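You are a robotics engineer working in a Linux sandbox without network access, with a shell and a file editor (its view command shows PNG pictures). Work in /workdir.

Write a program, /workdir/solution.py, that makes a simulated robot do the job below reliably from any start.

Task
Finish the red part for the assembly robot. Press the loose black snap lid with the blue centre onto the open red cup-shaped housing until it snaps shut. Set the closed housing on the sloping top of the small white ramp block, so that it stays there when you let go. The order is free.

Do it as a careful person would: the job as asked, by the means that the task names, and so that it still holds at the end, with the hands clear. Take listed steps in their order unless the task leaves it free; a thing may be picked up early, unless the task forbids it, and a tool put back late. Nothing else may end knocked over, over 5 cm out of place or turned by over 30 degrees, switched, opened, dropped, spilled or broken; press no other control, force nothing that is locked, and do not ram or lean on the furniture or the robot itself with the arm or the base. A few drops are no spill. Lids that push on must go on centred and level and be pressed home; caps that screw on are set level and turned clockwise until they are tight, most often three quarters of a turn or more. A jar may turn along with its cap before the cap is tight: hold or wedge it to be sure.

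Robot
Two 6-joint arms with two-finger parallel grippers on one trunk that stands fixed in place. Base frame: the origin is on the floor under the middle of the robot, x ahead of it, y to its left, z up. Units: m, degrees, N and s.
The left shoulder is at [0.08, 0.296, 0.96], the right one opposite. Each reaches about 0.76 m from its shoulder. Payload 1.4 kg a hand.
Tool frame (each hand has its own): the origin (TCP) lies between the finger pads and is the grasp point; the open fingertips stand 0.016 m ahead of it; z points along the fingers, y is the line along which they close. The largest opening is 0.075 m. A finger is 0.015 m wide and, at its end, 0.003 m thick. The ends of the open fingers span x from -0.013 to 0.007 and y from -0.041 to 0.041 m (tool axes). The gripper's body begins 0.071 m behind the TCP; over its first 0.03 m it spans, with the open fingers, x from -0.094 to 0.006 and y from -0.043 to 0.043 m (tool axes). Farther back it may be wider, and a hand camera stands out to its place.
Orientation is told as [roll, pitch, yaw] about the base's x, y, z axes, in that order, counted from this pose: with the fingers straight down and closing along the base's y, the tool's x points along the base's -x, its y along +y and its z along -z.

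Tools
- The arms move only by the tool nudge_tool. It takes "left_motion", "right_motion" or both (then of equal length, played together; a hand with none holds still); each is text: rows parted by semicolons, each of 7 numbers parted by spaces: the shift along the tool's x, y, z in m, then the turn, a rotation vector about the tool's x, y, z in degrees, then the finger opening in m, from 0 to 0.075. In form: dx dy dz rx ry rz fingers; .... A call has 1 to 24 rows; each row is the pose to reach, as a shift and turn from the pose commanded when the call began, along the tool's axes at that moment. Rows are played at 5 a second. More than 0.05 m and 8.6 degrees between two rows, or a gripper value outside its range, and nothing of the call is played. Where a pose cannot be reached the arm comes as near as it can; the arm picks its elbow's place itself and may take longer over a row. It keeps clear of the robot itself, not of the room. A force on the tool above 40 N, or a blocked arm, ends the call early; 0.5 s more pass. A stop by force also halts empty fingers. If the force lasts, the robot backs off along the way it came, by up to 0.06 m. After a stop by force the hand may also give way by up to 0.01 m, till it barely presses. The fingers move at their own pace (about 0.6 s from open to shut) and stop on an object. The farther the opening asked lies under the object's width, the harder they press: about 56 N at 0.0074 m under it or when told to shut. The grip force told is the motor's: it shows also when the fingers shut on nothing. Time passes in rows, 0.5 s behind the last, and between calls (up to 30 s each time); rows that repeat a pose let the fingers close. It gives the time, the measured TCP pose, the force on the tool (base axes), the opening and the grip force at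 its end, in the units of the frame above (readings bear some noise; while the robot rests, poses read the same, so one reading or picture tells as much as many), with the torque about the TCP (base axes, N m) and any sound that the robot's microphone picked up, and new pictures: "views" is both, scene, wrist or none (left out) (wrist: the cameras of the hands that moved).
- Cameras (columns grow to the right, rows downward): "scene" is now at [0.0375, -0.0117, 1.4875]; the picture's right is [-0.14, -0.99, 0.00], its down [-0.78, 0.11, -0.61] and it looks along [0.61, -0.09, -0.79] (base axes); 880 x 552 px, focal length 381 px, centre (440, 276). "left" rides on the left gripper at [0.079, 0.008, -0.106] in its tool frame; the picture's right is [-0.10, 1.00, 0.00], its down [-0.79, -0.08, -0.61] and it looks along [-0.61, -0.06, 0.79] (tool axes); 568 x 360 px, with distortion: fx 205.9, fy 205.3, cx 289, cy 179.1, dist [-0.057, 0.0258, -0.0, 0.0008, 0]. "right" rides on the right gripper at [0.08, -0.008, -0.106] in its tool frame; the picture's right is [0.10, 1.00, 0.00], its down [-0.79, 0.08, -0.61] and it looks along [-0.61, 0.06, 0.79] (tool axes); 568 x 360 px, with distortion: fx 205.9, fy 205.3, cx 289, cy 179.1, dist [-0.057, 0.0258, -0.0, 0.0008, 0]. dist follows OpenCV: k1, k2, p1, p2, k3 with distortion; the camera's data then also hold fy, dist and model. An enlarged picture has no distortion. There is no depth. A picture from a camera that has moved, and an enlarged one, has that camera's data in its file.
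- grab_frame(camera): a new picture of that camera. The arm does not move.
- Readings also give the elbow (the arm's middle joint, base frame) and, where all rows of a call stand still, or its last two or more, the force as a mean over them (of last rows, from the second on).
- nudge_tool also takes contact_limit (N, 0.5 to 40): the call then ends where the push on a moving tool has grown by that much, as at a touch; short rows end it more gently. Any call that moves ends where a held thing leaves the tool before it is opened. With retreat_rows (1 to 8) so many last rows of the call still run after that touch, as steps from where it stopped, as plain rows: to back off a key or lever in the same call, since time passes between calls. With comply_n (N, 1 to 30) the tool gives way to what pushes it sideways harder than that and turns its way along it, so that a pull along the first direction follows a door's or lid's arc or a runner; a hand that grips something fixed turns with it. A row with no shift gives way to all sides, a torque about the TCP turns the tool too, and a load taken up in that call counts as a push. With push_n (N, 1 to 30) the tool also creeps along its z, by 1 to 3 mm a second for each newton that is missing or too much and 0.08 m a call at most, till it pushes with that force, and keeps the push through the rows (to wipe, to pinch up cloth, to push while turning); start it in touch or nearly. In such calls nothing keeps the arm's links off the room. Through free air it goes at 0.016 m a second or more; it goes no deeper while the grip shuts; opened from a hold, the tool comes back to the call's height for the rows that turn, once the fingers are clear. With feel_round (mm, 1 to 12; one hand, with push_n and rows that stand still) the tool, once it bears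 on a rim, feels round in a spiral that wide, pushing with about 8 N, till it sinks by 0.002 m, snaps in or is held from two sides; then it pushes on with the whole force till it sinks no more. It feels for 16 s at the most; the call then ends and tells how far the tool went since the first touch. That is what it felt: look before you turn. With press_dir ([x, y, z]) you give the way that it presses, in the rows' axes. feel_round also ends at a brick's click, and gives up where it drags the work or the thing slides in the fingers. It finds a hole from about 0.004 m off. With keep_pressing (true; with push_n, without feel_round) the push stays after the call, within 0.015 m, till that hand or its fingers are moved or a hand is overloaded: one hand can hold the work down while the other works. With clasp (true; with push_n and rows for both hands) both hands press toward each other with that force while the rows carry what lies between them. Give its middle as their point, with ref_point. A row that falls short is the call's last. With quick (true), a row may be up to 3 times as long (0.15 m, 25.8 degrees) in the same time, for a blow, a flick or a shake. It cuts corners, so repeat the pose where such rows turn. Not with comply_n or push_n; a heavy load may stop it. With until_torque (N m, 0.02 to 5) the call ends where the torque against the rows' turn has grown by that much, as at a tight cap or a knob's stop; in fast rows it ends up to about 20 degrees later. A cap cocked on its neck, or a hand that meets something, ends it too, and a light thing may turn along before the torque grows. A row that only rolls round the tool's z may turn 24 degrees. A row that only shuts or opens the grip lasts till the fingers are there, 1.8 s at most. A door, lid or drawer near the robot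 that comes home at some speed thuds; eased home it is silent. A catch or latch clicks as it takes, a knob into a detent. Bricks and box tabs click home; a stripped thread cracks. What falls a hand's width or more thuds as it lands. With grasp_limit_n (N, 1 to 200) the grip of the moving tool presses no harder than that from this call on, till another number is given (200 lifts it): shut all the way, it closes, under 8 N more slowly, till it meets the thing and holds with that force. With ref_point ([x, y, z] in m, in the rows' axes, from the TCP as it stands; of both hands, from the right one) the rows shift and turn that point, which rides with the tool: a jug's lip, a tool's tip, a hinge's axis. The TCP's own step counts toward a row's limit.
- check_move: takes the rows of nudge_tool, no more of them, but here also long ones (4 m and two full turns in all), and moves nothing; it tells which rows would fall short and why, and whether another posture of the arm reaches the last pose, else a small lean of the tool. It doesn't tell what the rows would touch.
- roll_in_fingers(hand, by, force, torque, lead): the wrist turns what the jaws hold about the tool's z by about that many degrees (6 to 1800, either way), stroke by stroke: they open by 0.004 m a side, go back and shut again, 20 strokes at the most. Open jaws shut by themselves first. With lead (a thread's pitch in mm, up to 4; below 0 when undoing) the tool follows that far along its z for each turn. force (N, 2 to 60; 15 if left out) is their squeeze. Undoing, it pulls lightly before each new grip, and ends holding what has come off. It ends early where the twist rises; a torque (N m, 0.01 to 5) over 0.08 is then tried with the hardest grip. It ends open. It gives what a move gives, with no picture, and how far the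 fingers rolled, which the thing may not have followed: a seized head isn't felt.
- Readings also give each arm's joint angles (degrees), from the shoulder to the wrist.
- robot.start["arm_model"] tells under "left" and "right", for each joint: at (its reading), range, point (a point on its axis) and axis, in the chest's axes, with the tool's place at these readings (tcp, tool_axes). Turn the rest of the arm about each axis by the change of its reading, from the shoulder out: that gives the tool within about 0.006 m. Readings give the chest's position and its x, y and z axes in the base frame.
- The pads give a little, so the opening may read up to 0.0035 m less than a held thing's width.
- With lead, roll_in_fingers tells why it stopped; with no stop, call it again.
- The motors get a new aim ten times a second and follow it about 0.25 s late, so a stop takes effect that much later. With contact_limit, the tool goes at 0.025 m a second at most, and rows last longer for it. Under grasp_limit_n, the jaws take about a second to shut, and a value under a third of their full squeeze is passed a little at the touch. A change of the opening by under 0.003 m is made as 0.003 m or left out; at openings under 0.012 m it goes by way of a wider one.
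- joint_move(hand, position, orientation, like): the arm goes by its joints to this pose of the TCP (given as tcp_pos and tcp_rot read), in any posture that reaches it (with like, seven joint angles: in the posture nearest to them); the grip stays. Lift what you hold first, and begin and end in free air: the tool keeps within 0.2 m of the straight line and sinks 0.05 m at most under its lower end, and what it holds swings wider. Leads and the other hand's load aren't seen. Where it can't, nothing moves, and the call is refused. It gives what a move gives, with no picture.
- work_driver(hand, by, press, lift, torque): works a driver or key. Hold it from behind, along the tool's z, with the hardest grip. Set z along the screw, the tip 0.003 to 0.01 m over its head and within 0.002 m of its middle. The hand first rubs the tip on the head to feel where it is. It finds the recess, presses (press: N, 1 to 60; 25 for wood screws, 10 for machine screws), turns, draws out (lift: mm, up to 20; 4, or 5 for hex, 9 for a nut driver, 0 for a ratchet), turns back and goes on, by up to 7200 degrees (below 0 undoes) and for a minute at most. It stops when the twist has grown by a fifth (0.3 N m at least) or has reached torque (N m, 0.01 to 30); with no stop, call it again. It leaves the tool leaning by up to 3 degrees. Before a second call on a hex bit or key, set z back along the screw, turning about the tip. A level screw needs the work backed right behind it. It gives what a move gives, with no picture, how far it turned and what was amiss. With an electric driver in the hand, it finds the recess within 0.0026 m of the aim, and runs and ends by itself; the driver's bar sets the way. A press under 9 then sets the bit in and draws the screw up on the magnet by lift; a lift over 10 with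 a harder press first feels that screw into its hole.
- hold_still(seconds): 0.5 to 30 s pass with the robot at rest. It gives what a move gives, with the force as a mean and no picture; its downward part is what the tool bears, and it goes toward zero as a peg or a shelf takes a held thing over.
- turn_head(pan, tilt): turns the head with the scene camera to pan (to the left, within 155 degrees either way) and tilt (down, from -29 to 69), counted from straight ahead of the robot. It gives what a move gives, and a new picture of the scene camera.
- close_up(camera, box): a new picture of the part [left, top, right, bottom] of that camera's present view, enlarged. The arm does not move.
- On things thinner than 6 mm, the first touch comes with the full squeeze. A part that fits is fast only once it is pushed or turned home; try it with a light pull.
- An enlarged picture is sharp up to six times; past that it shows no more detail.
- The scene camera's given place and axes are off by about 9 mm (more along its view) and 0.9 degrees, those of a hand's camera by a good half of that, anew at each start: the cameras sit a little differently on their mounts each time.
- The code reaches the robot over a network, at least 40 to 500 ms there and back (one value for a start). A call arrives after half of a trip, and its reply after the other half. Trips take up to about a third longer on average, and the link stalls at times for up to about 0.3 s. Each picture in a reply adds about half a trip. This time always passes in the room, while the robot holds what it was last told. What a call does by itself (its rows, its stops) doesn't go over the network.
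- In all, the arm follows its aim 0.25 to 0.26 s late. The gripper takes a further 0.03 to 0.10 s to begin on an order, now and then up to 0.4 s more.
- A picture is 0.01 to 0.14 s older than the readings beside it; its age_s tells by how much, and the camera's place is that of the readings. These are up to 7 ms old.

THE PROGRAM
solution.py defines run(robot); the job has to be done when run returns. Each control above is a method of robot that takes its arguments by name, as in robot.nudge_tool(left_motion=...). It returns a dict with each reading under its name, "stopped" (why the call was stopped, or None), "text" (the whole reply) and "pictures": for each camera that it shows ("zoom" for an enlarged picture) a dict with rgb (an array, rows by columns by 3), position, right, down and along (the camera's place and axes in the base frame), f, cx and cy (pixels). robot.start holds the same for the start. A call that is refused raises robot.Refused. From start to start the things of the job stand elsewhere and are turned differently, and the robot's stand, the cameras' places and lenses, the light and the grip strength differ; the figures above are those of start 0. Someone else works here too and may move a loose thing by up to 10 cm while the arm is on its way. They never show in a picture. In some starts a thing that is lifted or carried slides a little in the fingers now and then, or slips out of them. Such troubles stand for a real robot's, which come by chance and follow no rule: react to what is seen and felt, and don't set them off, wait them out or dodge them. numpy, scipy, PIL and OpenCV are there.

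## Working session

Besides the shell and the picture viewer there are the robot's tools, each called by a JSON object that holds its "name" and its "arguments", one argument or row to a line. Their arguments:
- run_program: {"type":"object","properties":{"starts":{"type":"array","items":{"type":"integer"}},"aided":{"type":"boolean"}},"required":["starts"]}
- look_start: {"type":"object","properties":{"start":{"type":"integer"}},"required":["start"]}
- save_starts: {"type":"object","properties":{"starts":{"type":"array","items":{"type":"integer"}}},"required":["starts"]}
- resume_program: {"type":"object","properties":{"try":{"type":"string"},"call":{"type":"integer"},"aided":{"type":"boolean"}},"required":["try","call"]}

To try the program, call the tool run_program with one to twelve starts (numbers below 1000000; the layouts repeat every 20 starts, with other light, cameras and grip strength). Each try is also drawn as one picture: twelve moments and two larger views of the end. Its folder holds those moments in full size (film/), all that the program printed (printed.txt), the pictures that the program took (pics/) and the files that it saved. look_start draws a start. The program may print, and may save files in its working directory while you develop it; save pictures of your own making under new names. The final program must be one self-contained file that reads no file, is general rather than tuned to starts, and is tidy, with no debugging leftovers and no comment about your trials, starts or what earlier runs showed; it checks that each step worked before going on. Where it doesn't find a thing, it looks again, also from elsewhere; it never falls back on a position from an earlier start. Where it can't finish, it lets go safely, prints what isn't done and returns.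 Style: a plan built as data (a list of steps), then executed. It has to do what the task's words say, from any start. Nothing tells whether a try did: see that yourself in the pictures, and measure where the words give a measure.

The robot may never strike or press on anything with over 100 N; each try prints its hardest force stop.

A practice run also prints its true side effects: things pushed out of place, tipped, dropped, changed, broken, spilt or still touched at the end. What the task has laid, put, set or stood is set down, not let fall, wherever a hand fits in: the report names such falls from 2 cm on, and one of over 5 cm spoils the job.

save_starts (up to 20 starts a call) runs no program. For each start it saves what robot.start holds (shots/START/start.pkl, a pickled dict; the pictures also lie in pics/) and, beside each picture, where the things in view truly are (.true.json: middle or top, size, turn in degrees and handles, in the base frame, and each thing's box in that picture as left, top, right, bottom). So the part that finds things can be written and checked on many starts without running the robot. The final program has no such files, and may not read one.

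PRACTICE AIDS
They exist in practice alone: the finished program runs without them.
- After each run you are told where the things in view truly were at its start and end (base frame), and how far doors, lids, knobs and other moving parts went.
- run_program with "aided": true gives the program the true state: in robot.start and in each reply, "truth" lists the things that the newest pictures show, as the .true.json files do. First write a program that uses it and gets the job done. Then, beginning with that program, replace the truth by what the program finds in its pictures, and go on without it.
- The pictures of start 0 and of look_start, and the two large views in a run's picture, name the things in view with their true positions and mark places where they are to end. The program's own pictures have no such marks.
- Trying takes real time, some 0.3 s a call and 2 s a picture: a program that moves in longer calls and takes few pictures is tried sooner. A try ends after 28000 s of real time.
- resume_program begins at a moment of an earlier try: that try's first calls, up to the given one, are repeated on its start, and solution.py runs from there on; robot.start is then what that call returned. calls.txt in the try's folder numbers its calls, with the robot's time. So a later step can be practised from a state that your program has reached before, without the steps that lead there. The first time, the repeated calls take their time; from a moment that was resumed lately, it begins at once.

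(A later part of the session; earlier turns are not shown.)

```bash
cd /workdir; cat vis.py parts.py
```

```text
"""Snaps the lid onto the red housing and sets the closed housing on the ramp block.

The head camera finds the parts, a plan is made as a list of steps, and each step is steered and checked
by the hand's own camera. When a step fails, the robot lets go safely, looks again and plans anew.
"""
from collections import namedtuple
from contextlib import suppress

import cv2
import numpy as np
from scipy.optimize import least_squares
from scipy.spatial import ConvexHull
from scipy.spatial.transform import Rotation

UP = np.array([0.0, 0.0, 1.0])
MM = 0.001


# ---------------------------------------------------------------- geometry

def unit(v):
    return v / (np.linalg.norm(v, axis=-1, keepdims=True) + 1e-12)


def turn(degrees):
    return cv2.Rodrigues(np.radians(np.asarray(degrees, float)))[0]


def turn_of(matrix):
    return Rotation.from_matrix(matrix).as_rotvec(degrees=True)


def angle_between(a, b):
    return np.degrees(np.arctan2(np.linalg.norm(np.cross(a, b)), a @ b))


def turn_onto(a, b):
    """The smallest rotation that takes direction a to direction b."""
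    axis = np.cross(a, b)
    return turn(axis / (np.linalg.norm(axis) + 1e-12) * angle_between(a, b))


class Pose:
    def __init__(self, p, R=None):
        self.p = np.array(p, float)
        self.R = np.eye(3) if R is None else np.array(R, float)

    def __matmul__(self, other):
        if isinstance(other, Pose):
            return Pose(self.p + self.R @ other.p, self.R @ other.R)
        return np.asarray(other) @ self.R.T + self.p

    def inverse(self):
        return Pose(-self.R.T @ self.p, self.R.T)

    def shifted(self, by):
        return Pose(self.p + by, self.R)

    def toward(self, other, part):
        return Pose(self.p + part * (other.p - self.p), turn(part * turn_of(other.R @ self.R.T)) @ self.R)

    @property
    def axis(self):
        return self.R[:, 2]


# ---------------------------------------------------------------- finding shapes in pictures

class View:
    """A picture together with its camera."""

    def __init__(self, picture):
        self.rgb = cv2.GaussianBlur(np.asarray(picture["rgb"], np.float32), (0, 0), 0.8)
        axes = np.column_stack([picture[k] for k in ("right", "down", "along")])
        self.pose = Pose(picture["position"], Rotation.from_matrix(axes).as_matrix())
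        self.focal = np.array([picture["f"], picture.get("fy", picture["f"])], float)
        self.centre = np.array([picture["cx"], picture["cy"]], float) - 0.5
        self.radial = np.asarray(picture.get("dist", (0, 0)), float)[:2]
        self.size = np.array(self.rgb.shape[1::-1])

    def stretch(self, xy):
        r2 = np.minimum((xy ** 2).sum(-1, keepdims=True), 4.0)
        return 1 + self.radial[0] * r2 + self.radial[1] * r2 ** 2

    def project(self, points):
        local = (points - self.pose.p) @ self.pose.R
        xy = local[..., :2] / np.maximum(local[..., 2:], MM)
        return xy * self.stretch(xy) * self.focal + self.centre

    def ray(self, pixel):
        xy = bent = (np.asarray(pixel, float) - self.centre) / self.focal
        for _ in range(8):
            xy = bent / self.stretch(xy)
        return unit(np.append(xy, np.ones_like(xy[..., :1]), -1)) @ self.pose.R.T

    def at_height(self, pixel, z):
        ray = self.ray(pixel)
        return self.pose.p + ray * (z - self.pose.p[2]) / min(ray[2], -0.01)

    def scale(self, point):
        """Pixels for a metre at that point."""
        return self.focal[0] / max((point - self.pose.p) @ self.pose.axis, 0.01)

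    def shows(self, pixels, margin=0):
        return ((pixels >= margin) & (pixels <= self.size - 1 - margin)).all(-1)

    def sample(self, pixels):
        x, y = np.moveaxis(pixels.astype(np.float32), -1, 0)
        return cv2.remap(self.rgb, x, y, cv2.INTER_LINEAR, borderMode=cv2.BORDER_REPLICATE)


def feature(name, rgb):
    """How red, blue or pale (less like wood) a colour is; "shade" and "any" give channels that may go either way."""
    r, g, b = np.moveaxis(rgb, -1, 0)
    if name == "red":
        return (r - g) / (r + g + 20)
    if name == "blue":
        return (b - r) / (b + r + 60)
    if name == "pale":
        return np.log((b + 12) / (r + 12))
    shade = np.log(r + g + 40)
    return shade[..., None] if name == "shade" else np.stack([shade, 1.5 * feature("pale", rgb)], -1)


def rings(*profile):
    """Points of a turned piece, from (radius, height) pairs in mm."""
    a = np.linspace(0, 2 * np.pi, 120, endpoint=False)
    return MM * np.vstack([np.c_[r * np.cos(a), r * np.sin(a), np.full_like(a, h)] for r, h in profile])


def outline(view, pose, cloud, count):
    """Evenly spread points on the outline of a convex piece, their outward normals, and the outline."""
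    pixels = view.project(pose @ cloud)
    a = cv2.convexHull(pixels.astype(np.float32), returnPoints=False).ravel()
    b = np.roll(a, -1)
    steps = pixels[b] - pixels[a]
    lengths = np.linalg.norm(steps, axis=1) + 1e-9
    ends = np.cumsum(lengths)
    along = (np.arange(count) + 0.5) * ends[-1] / count
    k = np.searchsorted(ends, along)
    rest = ((ends[k] - along) / lengths[k])[:, None]
    normals = steps[k, ::-1] * (1, -1) / lengths[k, None]
    return cloud[a[k]] * rest + cloud[b[k]] * (1 - rest), normals, pixels[a].astype(np.float32)


def cover(view, cloud, pose):
    return cv2.convexHull(view.project(pose @ cloud).astype(np.float32))


def within(polygon, pixels, margin=0.0):
    return np.array([cv2.pointPolygonTest(polygon, (float(u), float(v)), True) > -margin
                     for u, v in pixels], bool)


class Turned:
    """A turned part: convex pieces, each with the picture feature that falls off at its outline."""

    freedom = np.array([1, 1, 0])

    def __init__(self, *pieces, mark=None, above=-1.0):
        self.pieces, self.mark, self.above = pieces, mark, above * MM
        self.cloud = np.vstack([cloud for _, cloud, _ in pieces])
        self.hull = ConvexHull(self.cloud).equations

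    def edges(self, view, pose):
        lines = [outline(view, pose, cloud, count) for _, cloud, count in self.pieces]
        for (kind, _, _), line in zip(self.pieces, lines):
            points, normals, _ = line
            keep = points[:, 2] > self.above
            for other in lines:
                if other is not line:
                    keep &= ~within(other[2], view.project(pose @ points), 1.0)
            yield kind, points[keep], normals[keep]
        if self.mark is not None:
            yield "blue", *outline(view, pose, self.mark, 100)[:2]


class Block:
    """A flat-sided part made of convex pieces, each given by its edges (pairs of corners in mm)."""

    freedom = np.array([1, 1, 1])

    def __init__(self, *pieces):
        pieces = [MM * np.array(piece, float) for piece in pieces]
        self.corners = [piece.reshape(-1, 3) for piece in pieces]
        self.faces = [ConvexHull(corners).equations for corners in self.corners]
        self.cloud = np.vstack(pieces).reshape(-1, 3)
        self.hull = ConvexHull(self.cloud).equations
        points, tangents = [], []
        for a, b in np.vstack(pieces):
            count = int(np.linalg.norm(b - a) / (2.5 * MM))
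            points += [a + (b - a) * (n + 0.5) / count for n in range(count)]
            tangents += [unit(b - a)] * count
        self.points, self.tangents = np.array(points), np.array(tangents)

    def edges(self, view, pose):
        toward = unit(pose.inverse() @ view.pose.p - self.points)
        seen = np.ones(len(self.points), bool)
        for faces in self.faces:
            depth = -(self.points @ faces[:, :3].T + faces[:, 3]) - 0.3 * MM
            rate = toward @ faces[:, :3].T
            reached = depth / np.where(rate == 0, 1e-9, rate)
            enters = np.where(rate < 0, reached, 0).max(1).clip(0)
            leaves = np.where(rate >= 0, reached, np.inf).min(1)
            seen &= enters >= leaves
        points = self.points[seen]
        pixels = view.project(pose @ points)
        steps = view.project(pose @ (points + self.tangents[seen] * MM)) - pixels
        normals = unit(steps[:, ::-1] * (1, -1))
        outlines = [cover(view, corners, pose) for corners in self.corners]
        ahead, behind = (~np.any([within(polygon, pixels + normals * way * view.scale(pose.p) * 0.1 * MM)
                                  for polygon in outlines], axis=0) for way in (1, -1))
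        rim = ahead | behind
        yield "pale", points[rim], np.where(ahead[:, None], normals, -normals)[rim]
        yield "shade", points[~rim], normals[~rim]


def find_edges(view, kind, pixels, normals, reach):
    """For each point the offset along its normal to the best edge nearby, and that edge's strength."""
    offsets = np.arange(-reach - 4, reach + 5.0)
    line = pixels[:, None] + offsets[:, None] * normals[:, None]
    tangents = (normals[:, ::-1] * (1, -1))[:, None]
    colours = np.mean([view.sample(line + k * tangents) for k in (-2, 0, 2)], axis=0)
    change = np.linalg.norm(colours[:, :-2] - colours[:, 2:], axis=2)
    level = feature(kind, colours)
    drop = level[:, :-2] - level[:, 2:]
    if drop.ndim == 3:
        drop = np.linalg.norm(drop, axis=2)
    offsets, rows = offsets[1:-1], np.arange(len(pixels))
    nearness = (1 - 0.5 * (offsets / reach) ** 2) * (np.abs(offsets) <= reach)
    rough = np.clip(np.argmax(np.sqrt(np.maximum(drop, 0) * change) * nearness, axis=1), 3, len(offsets) - 4)
    best = rough + np.argmax([change[rows, rough + k] for k in range(-2, 3)], axis=0) - 2
    before, peak, after = (change[rows, best + k] for k in (-1, 0, 1))
    fine = 0.5 * (before - after) / np.minimum(before - 2 * peak + after, -1e-9)
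    return offsets[best] + np.clip(fine, -1, 1), drop[rows, rough] * (peak >= np.maximum(before, after))


EDGE_STRENGTH = {"red": 0.05, "blue": 0.025, "pale": 0.02, "shade": 0.03, "any": 0.03}


def fit(view, shape, guess, lean=5.0, reaches=(3, 2, 1.2, 0.8, 0.8), covers=()):
    """Moves the shape's edges onto the picture's. Gives the pose and the share of edges found."""
    pose, share = guess, 0.0
    leeway = 0.05 * np.linalg.norm(guess.p - view.pose.p)
    for reach_mm in reaches:
        scale = view.scale(pose.p) * MM
        reach = int(np.clip(round(reach_mm * scale), 3, 45))
        found = []
        for kind, points, normals in shape.edges(view, pose):
            pixels = view.project(pose @ points)
            keep = view.shows(pixels, 4)
            for polygon in covers:
                keep &= ~within(polygon, pixels, scale)
            if keep.any():
                offsets, strength = find_edges(view, kind, pixels[keep], normals[keep], reach)
                found.append((points[keep], normals[keep], offsets, strength / EDGE_STRENGTH[kind]))
        if sum(len(f[0]) for f in found) < 30:
            return pose, 0.0
        points, normals, offsets, strength = (np.concatenate(column) for column in zip(*found))
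        targets = view.project(pose @ points) + normals * offsets[:, None]
        weights = np.clip(strength - 0.5, 0, 1)
        spread = max(0.6, reach / 6)
        start = pose

        def moved(x):
            return Pose(start.p + x[:3] * MM, start.R @ turn(x[3:] * shape.freedom))

        def misses(x):
            return ((view.project(moved(x) @ points) - targets) * normals).sum(1)

        def residuals(x):
            off = misses(x) / spread
            robust = np.sign(off) * np.sqrt(np.log1p(off ** 2))
            pose = moved(x)
            return np.r_[0.5 * weights * robust, (pose.axis - guess.axis) / np.radians(lean), x[5] / 20,
                         (pose.p - guess.p) / leeway]

        x = least_squares(residuals, np.zeros(6), method="lm", max_nfev=200).x
        pose = moved(x)
        share = np.mean((np.abs(misses(x)) < max(1.5, 0.4 * scale)) & (strength > 1))
    return pose, share


def search(view, shape, guesses, radius, keep=3):
    """Slides each guess across the picture and gives the placings whose edges match best."""
    shrink = min(1.0, 1 / (view.scale(guesses[0].p) * MM))
    small = cv2.resize(view.rgb, None, fx=shrink, fy=shrink, interpolation=cv2.INTER_AREA)
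    half = int(radius * view.scale(guesses[0].p) * shrink) + 1
    maps, results = {}, []

    def edge_map(kind, sector):
        if (kind, sector) not in maps:
            level = feature(kind, small)
            dx, dy = (cv2.Sobel(level, cv2.CV_32F, *order).reshape(level.shape) / 8 for order in ((1, 0), (0, 1)))
            c, s = np.cos(sector * np.pi / 8), np.sin(sector * np.pi / 8)
            across, along = -(dx * c + dy * s), np.abs(dy * c - dx * s)
            if level.ndim == 3:
                across, along = np.linalg.norm(across, axis=2), np.linalg.norm(along, axis=2)
            match = np.clip((across - along) / (1.5 * EDGE_STRENGTH[kind]), 0, 1).astype(np.float32)
            maps[kind, sector] = np.pad(cv2.GaussianBlur(match, (0, 0), 1.0), 2 * half)
        return maps[kind, sector]

    for guess in guesses:
        total, count = np.zeros((2 * half + 1,) * 2, np.float32), 0
        for kind, points, normals in shape.edges(view, guess):
            cells = np.rint((view.project(guess @ points) + 0.5) * shrink - 0.5).astype(int) + half
            sectors = np.rint(np.arctan2(normals[:, 1], normals[:, 0]) * 8 / np.pi).astype(int) % 16
            count += len(points)
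            for (u, v), sector in zip(cells, sectors):
                window = edge_map(kind, sector)[v:v + 2 * half + 1, u:u + 2 * half + 1]
                if min(u, v) >= 0 and window.shape == total.shape:
                    total += window
        _, score, _, best = cv2.minMaxLoc(total)
        middle = guess @ shape.cloud.mean(0)
        ray = view.ray(view.project(middle) + (np.array(best) - half) / shrink)
        there = view.pose.p + ray * ((middle - view.pose.p) @ view.pose.axis) / (ray @ view.pose.axis)
        results.append((score / max(count, 1), guess.shifted(there - middle)))
    return [pose for _, pose in sorted(results, key=lambda result: -result[0])[:keep]]


# ---------------------------------------------------------------- the parts (mm, origin under the middle)

BENCH_Z = 0.92
RAMP_SLOPE = 22.0


def ramp_top(x):
    return 21.4 - x * np.tan(np.radians(RAMP_SLOPE))


def ramp_shape():
    def across(x, z, end=24.8):
        return (x, -24.8, z), (x, end, z)

    def along(y, above):
        return (-27, y, ramp_top(-27) + above), (27, y, ramp_top(27) + above)

    def uprights(corners, low, high):
        return [((x, y, low(x)), (x, y, high(x))) for x, y in corners]

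    corners = [(a * x, b * y) for x, y in ((31, 24.8), (29.8, 26)) for a in (-1, 1) for b in (-1, 1)]
    wedge = [across(31, 0), across(-31, 0), ((-29.8, 26, 0), (29.8, 26, 0)), ((-29.8, -26, 0), (29.8, -26, 0)),
             across(-31, 31.2), across(-28.8, ramp_top(-28.8)), across(27.2, ramp_top(27.2), 23.6),
             along(-26, -1.1), along(-24.9, 0), along(23.6, 0),
             *uprights(corners, lambda x: 0, lambda x: ramp_top(x) - 2.7)]
    lip = [across(31, 13.5), across(27.9, 14.7, 23.6),
           *uprights([(x, y) for x in (27.2, 31) for y in (-24.8, 24.8)], lambda x: 8, lambda x: 9)]
    rail = [along(26, 2.6), along(23.7, 2.4),
            *uprights([(x, y) for x in (-27, 27) for y in (23.6, 26)], lambda x: ramp_top(x) - 2, ramp_top)]
    return Block(wedge, lip, rail)


def lid_shapes(height):
    disc = rings((19.91, height + 4.13), (19.91, height + 9.23), (19.35, height + 9.95))
    return ("any", disc, 140), rings((8.96, height + 10.25))


LID_HOME = 22.1
FLANGE_RADIUS = 22.6
FLANGE = ("red", rings((FLANGE_RADIUS, 0), (FLANGE_RADIUS, 2.8)), 140)
(DISC, CENTRE), (SHUT_DISC, SHUT_CENTRE) = lid_shapes(0), lid_shapes(LID_HOME)
HOUSING = Turned(FLANGE, ("red", rings((19.72, 2.8), (19.87, 24.3), (17.75, 26.57)), 140))
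CLOSED = Turned(FLANGE, ("red", rings((19.72, 2.8), (19.87, 24.3)), 140), SHUT_DISC, mark=SHUT_CENTRE)
LID = Turned(DISC, mark=CENTRE)
LID_TOP = Turned(DISC, mark=CENTRE, above=4.5)
RAMP = ramp_shape()
SPOT = "spot"

NAME = {HOUSING: "housing", CLOSED: "closed housing", LID: "lid", RAMP: "ramp", SPOT: "free spot"}
SURE_FIT = {HOUSING: 0.85, CLOSED: 0.8, LID: 0.8, LID_TOP: 0.8, RAMP: 0.8}
GOOD_FIT = {HOUSING: 0.6, CLOSED: 0.6, LID: 0.6, RAMP: 0.5}
FAIR_FIT = 0.4
PATCH = {HOUSING: ("red", 0.013, 300, 3500), CLOSED: ("red", 0.008, 200, 3500),      # colour, height, mm²
         LID: ("blue", 0.01, 40, 500), RAMP: ("pale", 0.02, 700, 6500)}
ABOVE_WOOD = {"red": 0.22, "blue": 0.33, "pale": 0.16}


def colours_at(view, points):
    pixels = view.project(points)
    pixels = np.rint(pixels[view.shows(pixels)]).astype(int)
    return view.rgb[pixels[:, 1], pixels[:, 0]]


def wood_colour(view):
    samples = colours_at(view, np.array([(x, y, BENCH_Z) for x in np.linspace(0.4, 0.65, 12)
                                         for y in np.linspace(-0.25, 0.3, 24)]))
    if len(samples) < 10:
        samples = view.rgb.reshape(-1, 3)
    return np.median(samples[samples.sum(1) >= np.median(samples.sum(1))], axis=0)


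def unlike_wood(kind, colours, wood):
    return feature(kind, colours) > feature(kind, wood) + ABOVE_WOOD[kind]


def patches(view, shape):
    """Places on the bench where a patch of the part's colour and rough size shows."""
    kind, height, least, most = PATCH[shape]
    wood = wood_colour(view)
    mask = unlike_wood(kind, view.rgb, wood)
    if shape is RAMP:
        mask &= view.rgb.sum(2) > 0.6 * wood.sum()
    _, _, stats, middles = cv2.connectedComponentsWithStats(mask.astype(np.uint8))
    found = []
    for area, middle in zip(stats[1:, cv2.CC_STAT_AREA], middles[1:]):
        place = view.at_height(middle, BENCH_Z + height)
        if least < area / (view.scale(place) * MM) ** 2 < most and 0.25 < place[0] < 0.73 and abs(place[1]) < 0.55:
            found.append(Pose(place - UP * height))
    return sorted(found, key=lambda pose: np.linalg.norm(pose.p[:2] - (0.48, 0.05)))


def bare_places(view):
    """Places on the near part of the bench with nothing but wood around them."""
    wood, disc = wood_colour(view), rings(*((radius, 0) for radius in range(10, 61, 10)))
    for x in np.arange(0.38, 0.55, 0.02):
        for y in np.arange(-0.26, 0.27, 0.02):
            place = Pose((x, y, BENCH_Z))
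            colours = colours_at(view, place @ disc)
            taken = unlike_wood("red", colours, wood) | unlike_wood("pale", colours, wood)
            if len(colours) == len(disc) and taken.mean() < 0.02:
                yield place


def locate(view, shape, guess, radius, lean, any_turn=False, covers=()):
    """The part's pose near the guess and the share of its edges that were found."""
    fits = [] if any_turn else [fit(view, shape, guess, lean, covers=covers)]
    if fits and fits[0][1] >= SURE_FIT[shape]:
        return fits[0]
    sight = guess.p - view.pose.p
    depths = (0,) if np.linalg.norm(sight) > 0.4 else (-0.016, -0.008, 0, 0.008, 0.016)
    yaws = range(0, 360, 8) if any_turn else (-5, 0, 5) if shape is RAMP else (0,)
    guesses = [Pose(guess.p + unit(sight) * depth, guess.R @ turn(UP * yaw)) for depth in depths for yaw in yaws]
    starts = search(view, shape, guesses, radius, keep=4 if shape is RAMP else 2)
    fits += [fit(view, shape, start, lean, covers=covers) for start in starts]
    return max(fits, key=lambda result: result[1])
```

```bash
cd /workdir; cat arm.py hand.py dbg.py
```

```text
# ---------------------------------------------------------------- the arms

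FINGERS_DOWN = np.diag([-1.0, 1.0, -1.0])
JOINTS = [0, 1, 3, 4, 5, 6]
STIFFNESS = np.radians([80, 80, 80, 40, 10, 10])          # N m for a degree of lag
FRICTION = np.array([0.15, 0.8, 0.55, 0.4, 0.22, 0.33])   # degrees by which a moving joint lags
LEAST_TURN = np.array([0.05, 0.15, 0.15, 0.15, 0.15, 0.15])
STRAIGHT_ELBOW = 15.0


def tool_turn(heading, tilt):
    """Fingers that close level and lean outward along the heading."""
    return turn(UP * heading) @ turn((0, -tilt, 0)) @ FINGERS_DOWN


class Arm:
    """The kinematics of an arm, from the robot's own description of it."""

    def __init__(self, start, side):
        model = start["arm_model"][side]
        self.zero, self.limits, points, self.axes = (np.array(model[key], float)[JOINTS]
                                                     for key in ("at", "range", "point", "axis"))
        self.limits += (2, -2)
        self.limits[2, 0] = STRAIGHT_ELBOW
        self.axes = unit(self.axes)
        self.points = points + start["chest position"]
        self.tool = Pose(np.add(model["tcp"], start["chest position"]),
                         Rotation.from_matrix(np.transpose(model["tool_axes"])).as_matrix())

    def state(self, joints):
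        """The tool's pose, and how it shifts (m) and turns (rad) for a radian of each joint."""
        link, points, axes = Pose((0, 0, 0)), [], []
        for point, axis, angle in zip(self.points, self.axes, joints - self.zero):
            points.append(link @ point)
            axes.append(link.R @ axis)
            R = turn(axis * angle)
            link = link @ Pose(point - R @ point, R)
        tool = link @ self.tool
        return tool, np.hstack([np.cross(axes, tool.p - np.array(points)), axes]).T

    def solve(self, goal, joints):
        """The joint angles for a pose of the tool, or None where it is out of reach."""
        errors = [np.inf] * 3
        while len(errors) < 33:
            tool, rates = self.state(joints)
            miss = np.r_[goal.p - tool.p, np.radians(turn_of(goal.R @ tool.R.T))]
            errors.append(np.linalg.norm(miss))
            if errors[-1] < 5e-5:
                return joints
            if errors[-1] > 0.95 * errors[-4]:
                break
            step = np.degrees(np.linalg.solve(rates.T @ rates + 1e-5 * np.eye(6), rates.T @ miss))
            joints = np.clip(joints + step / max(1, np.abs(step).max() / 20), *self.limits.T)
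        return None

    def lag_for(self, joints, lever, force):
        """By how much the soft joints must be aimed ahead to push with this force, at `lever` from the TCP."""
        return self.state(joints)[1].T @ np.r_[force, np.cross(lever, force)] / STIFFNESS

    def stray(self, joints, lag):
        """How far the aim lies from the tool under that lag."""
        return np.linalg.norm(self.state(joints + lag)[0].p - self.state(joints)[0].p)

    def reach(self, point):
        return np.linalg.norm((point - self.points[0])[:2])

    def outward(self, point):
        return unit((point - self.points[0]) * (1, 1, 0))

    def heading(self, point):
        x, y, _ = self.outward(point)
        return np.degrees(np.arctan2(y, x))

    def station(self, heading, reach, tilt):
        """A pose well above the bench; the heading counts away from the other arm."""
        heading *= np.sign(self.points[0, 1])
        place = self.points[0] * (1, 1, 0) + turn(UP * heading) @ (reach, 0, BENCH_Z + 0.115)
        return Pose(place, tool_turn(heading, tilt))


# ---------------------------------------------------------------- eyes and hands

TIP = np.array([0.0062, 0.0, 0.0155])      # midway between the corners of the fingertips, in the tool's frame
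TIP_HALF_THICKNESS = 0.0013
FINE_JOINTS = [0, 1, 3]
SHOULDER = 1
WIDE, READY, SHUT = 0.075, 0.056, 0.0
LONGEST_LAG = 0.105                        # an aim farther from the tool than this counts as a blocked arm


def hand_balls(opening):
    """Centres and radii of balls that fill out the fingers and the gripper's body; the camera comes last."""
    finger = MM * np.array([(4, 14, 2), (-4, 14, 2), (3, 0, 3), (-18, 0, 3), (2, -15, 4), (-16, -15, 4),
                            (-34, -15, 4), (2, -35, 4), (-27, -35, 4), (-56, -35, 4)])
    balls = [(x, side * (opening / 2 + radius), z, radius) for x, z, radius in finger for side in (-1, 1)]
    balls += [(x, y, -0.085, 0.015) for x in (-0.08, -0.04, 0) for y in (-0.03, 0, 0.03)]
    balls = np.array(balls + [(0.05, 0, -0.13, 0.015), (0.088, 0, -0.118, 0.026)])
    return balls[:, :3], balls[:, 3]


class Trouble(Exception):
    """A step did not work; the robot lets go, looks again and plans anew."""


class Eye:
    """A camera that finds the parts."""

    name = "scene"
    lean = 1.5

    def __init__(self, robot):
        self.robot = robot
        self.whole = View(robot.start["pictures"][self.name])

    def take(self, reply):
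        return View(next(iter(reply["pictures"].values())))

    def overview(self):
        self.whole = self.take(self.robot.grab_frame(camera=self.name))

    def close_up(self, points, margin):
        pixels = self.whole.project(points)
        border = margin * self.whole.scale(points.mean(0))
        low, high = pixels.min(0) - border, pixels.max(0) + border
        size = np.clip(high - low, self.whole.size / 6, self.whole.size)
        corner = np.clip((low + high - size) / 2, 0, self.whole.size - size)
        return self.take(self.robot.close_up(camera=self.name, box=[int(v) for v in (*corner, *(corner + size))]))

    def spot(self, view, shape, guess, radius, before=(), any_turn=False):
        """The shape's pose near the guess and how well it fits; `before` lists shapes and poses that may hide it."""
        covers = [cover(view, other.cloud, pose) for other, pose in before]
        pose, share = locate(view, shape, guess, radius, self.lean, any_turn, covers)
        DBG(view, [(shape, pose)], share, NAME.get(shape, "lid top"))
        return pose, share


class Hand(Eye):
    """An arm with its gripper and camera. `pose` is the tool's pose as read, put right by what the camera saw."""

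    lean = 6.0

    def __init__(self, robot, side):
        self.name = side
        super().__init__(robot)
        self.arm = Arm(robot.start, side)
        self.lag = np.zeros(6)
        self.reply = robot.start
        self.mount = self.read().inverse() @ self.whole.pose
        self.skew = np.eye(3)
        self.knows_camera = False
        self.opening = WIDE
        self.load = self.held = None
        self.sounds = []
        self.note(robot.start)

    def read(self):
        rpy = Rotation.from_euler("xyz", self.reply[self.name + "_tcp_rot"], degrees=True)
        return Pose(self.reply[self.name + "_tcp_pos"], rpy.as_matrix() @ FINGERS_DOWN)

    def note(self, reply=None):
        if reply:
            self.reply = reply
            self.sounds.append(str(reply.get("heard")))
        self.pose = self.read() @ Pose((0, 0, 0), self.skew)
        self.width = self.reply[self.name + "_gripper_width"]
        self.joints = np.array(self.reply[self.name + "_joint angles"])[JOINTS]
        self.whole.pose = self.pose @ self.mount

    def take(self, reply):
        if self.name + "_tcp_pos" in reply:
            self.note(reply)
        view = super().take(reply)
        view.pose = self.pose @ self.mount
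        return view

    @property
    def tip(self):
        return self.pose @ TIP

    @property
    def grips(self):
        return self.opening == SHUT and 0.033 < self.width < 0.047

    def joints_for(self, goal):
        step = self.read().inverse() @ Pose(goal.p, goal.R @ self.skew.T)
        return self.arm.solve(self.arm.state(self.joints)[0] @ step, self.joints)

    def drive(self, change, stride=0.035, hold=0, loaded=False):
        """Shifts the motors' aim by these angles in one call, and keeps track of how far each joint lags."""
        before, aim = self.joints, self.joints + self.lag
        step = self.arm.state(aim)[0].inverse() @ self.arm.state(aim + change)[0]
        spin = turn_of(step.R)
        count = int(np.clip(np.ceil(max(np.linalg.norm(step.p) / stride, np.linalg.norm(spin) / 7)), 1, 24 - hold))
        parts = [(k + 1) / count for k in range(count)] + [1.0] * hold
        rows = ";".join(" ".join(f"{v:.5f}" for v in (*step.p * part, *spin * part, self.opening)) for part in parts)
        self.note(self.robot.nudge_tool(**{self.name + "_motion": rows}))
        self.lag = aim + change - self.joints
        DBGMOVE(self, change)
        if self.reply["stopped"]:
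            self.lag = np.zeros(6)
            raise Trouble(f"the {self.name} hand was stopped: {self.reply['stopped']}")
        if self.load and not self.grips:
            raise Trouble(f"the {NAME[self.load]} has left the {self.name} hand")
        if not loaded:
            moved = self.joints - before
            self.lag += 0.5 * (np.abs(moved) > 0.35) * (np.sign(moved) * FRICTION - self.lag)

    def advance(self, angles, stride=0.035, loaded=False):
        """Turns the joints by these angles, allowing for their friction; the others are left at ease."""
        way = np.sign(angles)
        self.drive(angles + way * np.maximum(FRICTION, way * self.lag) - self.lag, stride, loaded=loaded)

    def go(self, goal, near=0.006, stride=0.035):
        """Moves straight through free air."""
        for _ in range(2):
            joints = self.joints_for(goal)
            if joints is None:
                raise Trouble(f"the {self.name} hand cannot reach its goal")
            angles = joints - self.joints
            self.advance(angles * (np.abs(angles) > LEAST_TURN), stride)
            DBGMISS(self, goal.p)
            if np.linalg.norm(goal.p - self.pose.p) < near:
                return

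    def travel(self, goal, stride=0.035):
        """Moves through free air, with the fingers leaning as much farther outward as the reach needs."""
        across = np.cross(self.arm.outward(goal.p), UP)
        for lean in range(0, 45, 4):
            R = turn(across * lean) @ goal.R
            leaning = Pose(goal @ TIP - R @ TIP, R)
            if self.joints_for(leaning.shifted(self.arm.outward(goal.p) * 0.005)) is not None:
                break
        self.go(leaning, stride=stride)

    def creep(self, shift, least):
        """Shifts the fingertips finely, by one joint for each direction: base, shoulder and wrist."""
        rates = self.arm.state(self.joints)[1][:, FINE_JOINTS]
        rates = rates[:3] + np.cross(rates[3:].T, self.tip - self.pose.p).T
        turns = np.linalg.solve(rates, shift)
        angles = np.zeros(6)
        angles[FINE_JOINTS] = np.degrees(turns) * (np.abs(turns) * np.linalg.norm(rates, axis=0) > least)
        self.advance(angles, stride=0.008)

    def sink(self, depth):
        """Lowers the hand by the shoulder alone, which keeps it from straying sideways."""
        rate = self.arm.state(self.joints)[1][2, SHOULDER]
        self.advance(np.eye(6)[SHOULDER] * np.degrees(-depth / rate), stride=0.004, loaded=depth > 0)

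    def touch_down(self):
        """Lowers the load until something bears it, so that the hand sinks no farther."""
        patience = 6
        for _ in range(40):
            height = self.pose.p[2]
            self.sink(0.003)
            patience = 3 if height - self.pose.p[2] > 0.0012 else patience - 1
            if patience == 0:
                return
        raise Trouble(f"the {self.name} hand found nothing to set its load on")

    def lean_on(self, point, force):
        """Changes the push of the hand at that point by this force, and leaves its pose as it is."""
        self.drive(self.arm.lag_for(self.joints, point - self.pose.p, force), stride=0.01, hold=1, loaded=True)

    def ease(self):
        self.drive(-self.lag, stride=0.01, loaded=True)

    def set_fingers(self, opening):
        self.opening, self.load = opening, None
        self.drive(np.zeros(6), hold=2)

    def find_fingertips(self):
        """Finds the camera's true place on the hand from where it sees the two open fingertips."""
        span = np.array([0, self.width / 2 + TIP_HALF_THICKNESS, 0])
        tips = self.pose @ np.array([TIP - span, TIP + span])
        view = self.close_up(tips, 0.02)
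        scale = view.scale(tips[0])
        grid = np.dstack(np.meshgrid(*map(np.arange, view.size))).astype(float)
        grey, rays = view.rgb[..., :2].sum(2), []
        for tip in tips:
            pixel = view.project(tip)
            ahead = unit(view.project(tip + self.pose.R @ (MM, 0, 0)) - pixel)
            near = np.linalg.norm(grid - pixel, axis=2) < 0.018 * scale
            dark, light = np.percentile(grey[near], (4, 60))
            mask = near & (grey < (dark + light) / 2)
            _, labels, stats, _ = cv2.connectedComponentsWithStats(mask.astype(np.uint8))
            if light < 1.6 * dark or len(stats) < 2:
                return
            finger = grid[labels == 1 + np.argmax(stats[1:, cv2.CC_STAT_AREA])]
            reach = finger @ ahead
            end = finger[reach > reach.max() - 0.7 * MM * scale].mean(0)
            rays.append(view.ray(end + ahead * (reach.max() - end @ ahead)) @ self.pose.R)
        ranges = np.linalg.lstsq(np.column_stack([-rays[0], rays[1]]), 2 * span, rcond=None)[0]
        seen = self.mount.p + ranges[:, None] * np.array(rays)
        error = seen.mean(0) - TIP
        DBG(view, [], 0, f"tips {(error * 1000).round(1)} {((seen[1] - seen[0] - 2 * span) * 1000).round(1)}")
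        if np.linalg.norm(error) < 0.016 and np.linalg.norm(seen[1] - seen[0] - 2 * span) < 0.002:
            self.mount, self.knows_camera = self.mount.shifted(-error), True
            self.note()

    def level_by(self, seen, axis):
        """Takes the hand's true lean from a part whose axis is known; gives that part's corrected pose."""
        in_tool = self.pose.inverse() @ seen
        skew = self.read().R.T @ turn_onto(seen.axis, axis) @ self.pose.R
        if np.linalg.norm(turn_of(skew)) < 12:
            self.skew = skew
            self.note()
        return self.pose @ in_tool


np.set_printoptions(precision=4,suppress=True,linewidth=200)
DBGN=[0]
_LOG=open('log.txt','w')
_TAG=['']
def DBGSAY(*a,end=None):
    if end: _TAG[0]=a[0]; return
    if a[0]=='SIGHT' and _TAG[0]: a=(_TAG[0],)+a[1:]; _TAG[0]=''
    print(*a,file=_LOG,flush=True)
def DBG(view,items,share=None,tag=''):
    im=cv2.cvtColor((255*(np.clip(view.rgb,0,255)/255)**0.7).astype(np.uint8),cv2.COLOR_RGB2BGR)
    for shape,pose in items:
        if pose is None: continue
        for f,pts,n in shape.edges(view,pose):
            for u,v in view.project(pose@pts):
                if abs(u)<1e4 and abs(v)<1e4: cv2.circle(im,(int(round(u)),int(round(v))),1,(0,255,0),-1)
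    DBGN[0]+=1
    cv2.putText(im,f'{DBGN[0]} {tag} {np.round(share,2) if share is not None else ""}',(4,34),0,0.6,(0,255,255),2)
    cv2.imwrite(f'dbg_{DBGN[0]:03d}.jpg',im)
    DBGSAY(f'   pic {DBGN[0]} {tag}',*[f'{pose.p} lean {turn_of(turn_onto(UP,pose.axis))[:2].round(1)}' for _,pose in items if pose is not None],'share',np.round(share,2) if share is not None else '')
def DBGMOVE(h,change):
    r=h.reply
    extra={k:v for k,v in r.items() if not k.startswith(('left_','right_','chest','head','text','truth','pictures')) and k!='t' and v is not None and 'allow' not in k}
    DBGSAY(f'   {h.name[0]} t{r["t"]} at',(h.pose.p*1000).round(1),'q',h.joints,'lag',h.lag.round(2),'F',r.get(h.name+'_mean force',r[h.name+'_wrist_force']),'w',h.width,r[h.name+'_grip_force'],extra or '')
def DBGMISS(h,p):
    a=np.radians(h.arm.heading(p)); d=(h.pose.p-p)*1000
    DBGSAY('      miss r,t,z',np.round([d[0]*np.cos(a)+d[1]*np.sin(a),-d[0]*np.sin(a)+d[1]*np.cos(a),d[2]],1))
def DBGSIGHT(job,h,onto,tag='SIGHT'):
    load=h.pose@h.held; seat=job.places[onto]@job.aim; d=turn(-UP*h.arm.heading(seat.p))@(load.p-seat.p)*1000
    g=h.held.inverse()
    DBGSAY(tag,NAME[onto],'rtz',d.round(2),'ang',round(angle_between(load.axis,seat.axis),1),'tip in part',((g@TIP)*1000).round(1),'g',round(angle_between(-g.axis,UP),1),'skew',turn_of(h.skew).round(1))
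def DBGSIGHT2(job,h,onto,tag):
    keep=h.skew,dict(job.places),h.held
    DBGSAY(tag,end=' ')
    try: job.sight(h,onto)
    except Trouble: DBGSAY('SIGHT failed')
    if tag!='AFTER': h.skew,job.places,h.held=keep; h.note()
import pickle
_FITS=open('fits.pkl','wb')
_vi=View.__init__
def _view(self,picture): _vi(self,picture); self.call=int(np.asarray(picture['rgb'],np.int64).sum())
View.__init__=_view
_locate=locate
def locate(view,shape,guess,radius,lean,any_turn=False,covers=()):
    r=_locate(view,shape,guess,radius,lean,any_turn,covers)
    pickle.dump(dict(n=DBGN[0]+1,call=view.call,cam=(view.pose.p,view.pose.R),shape=NAME.get(shape,'lid top'),guess=(guess.p,guess.R),radius=radius,lean=lean,any_turn=any_turn,covers=covers,pose=(r[0].p,r[0].R),share=r[1]),_FITS); _FITS.flush()
    return r
```

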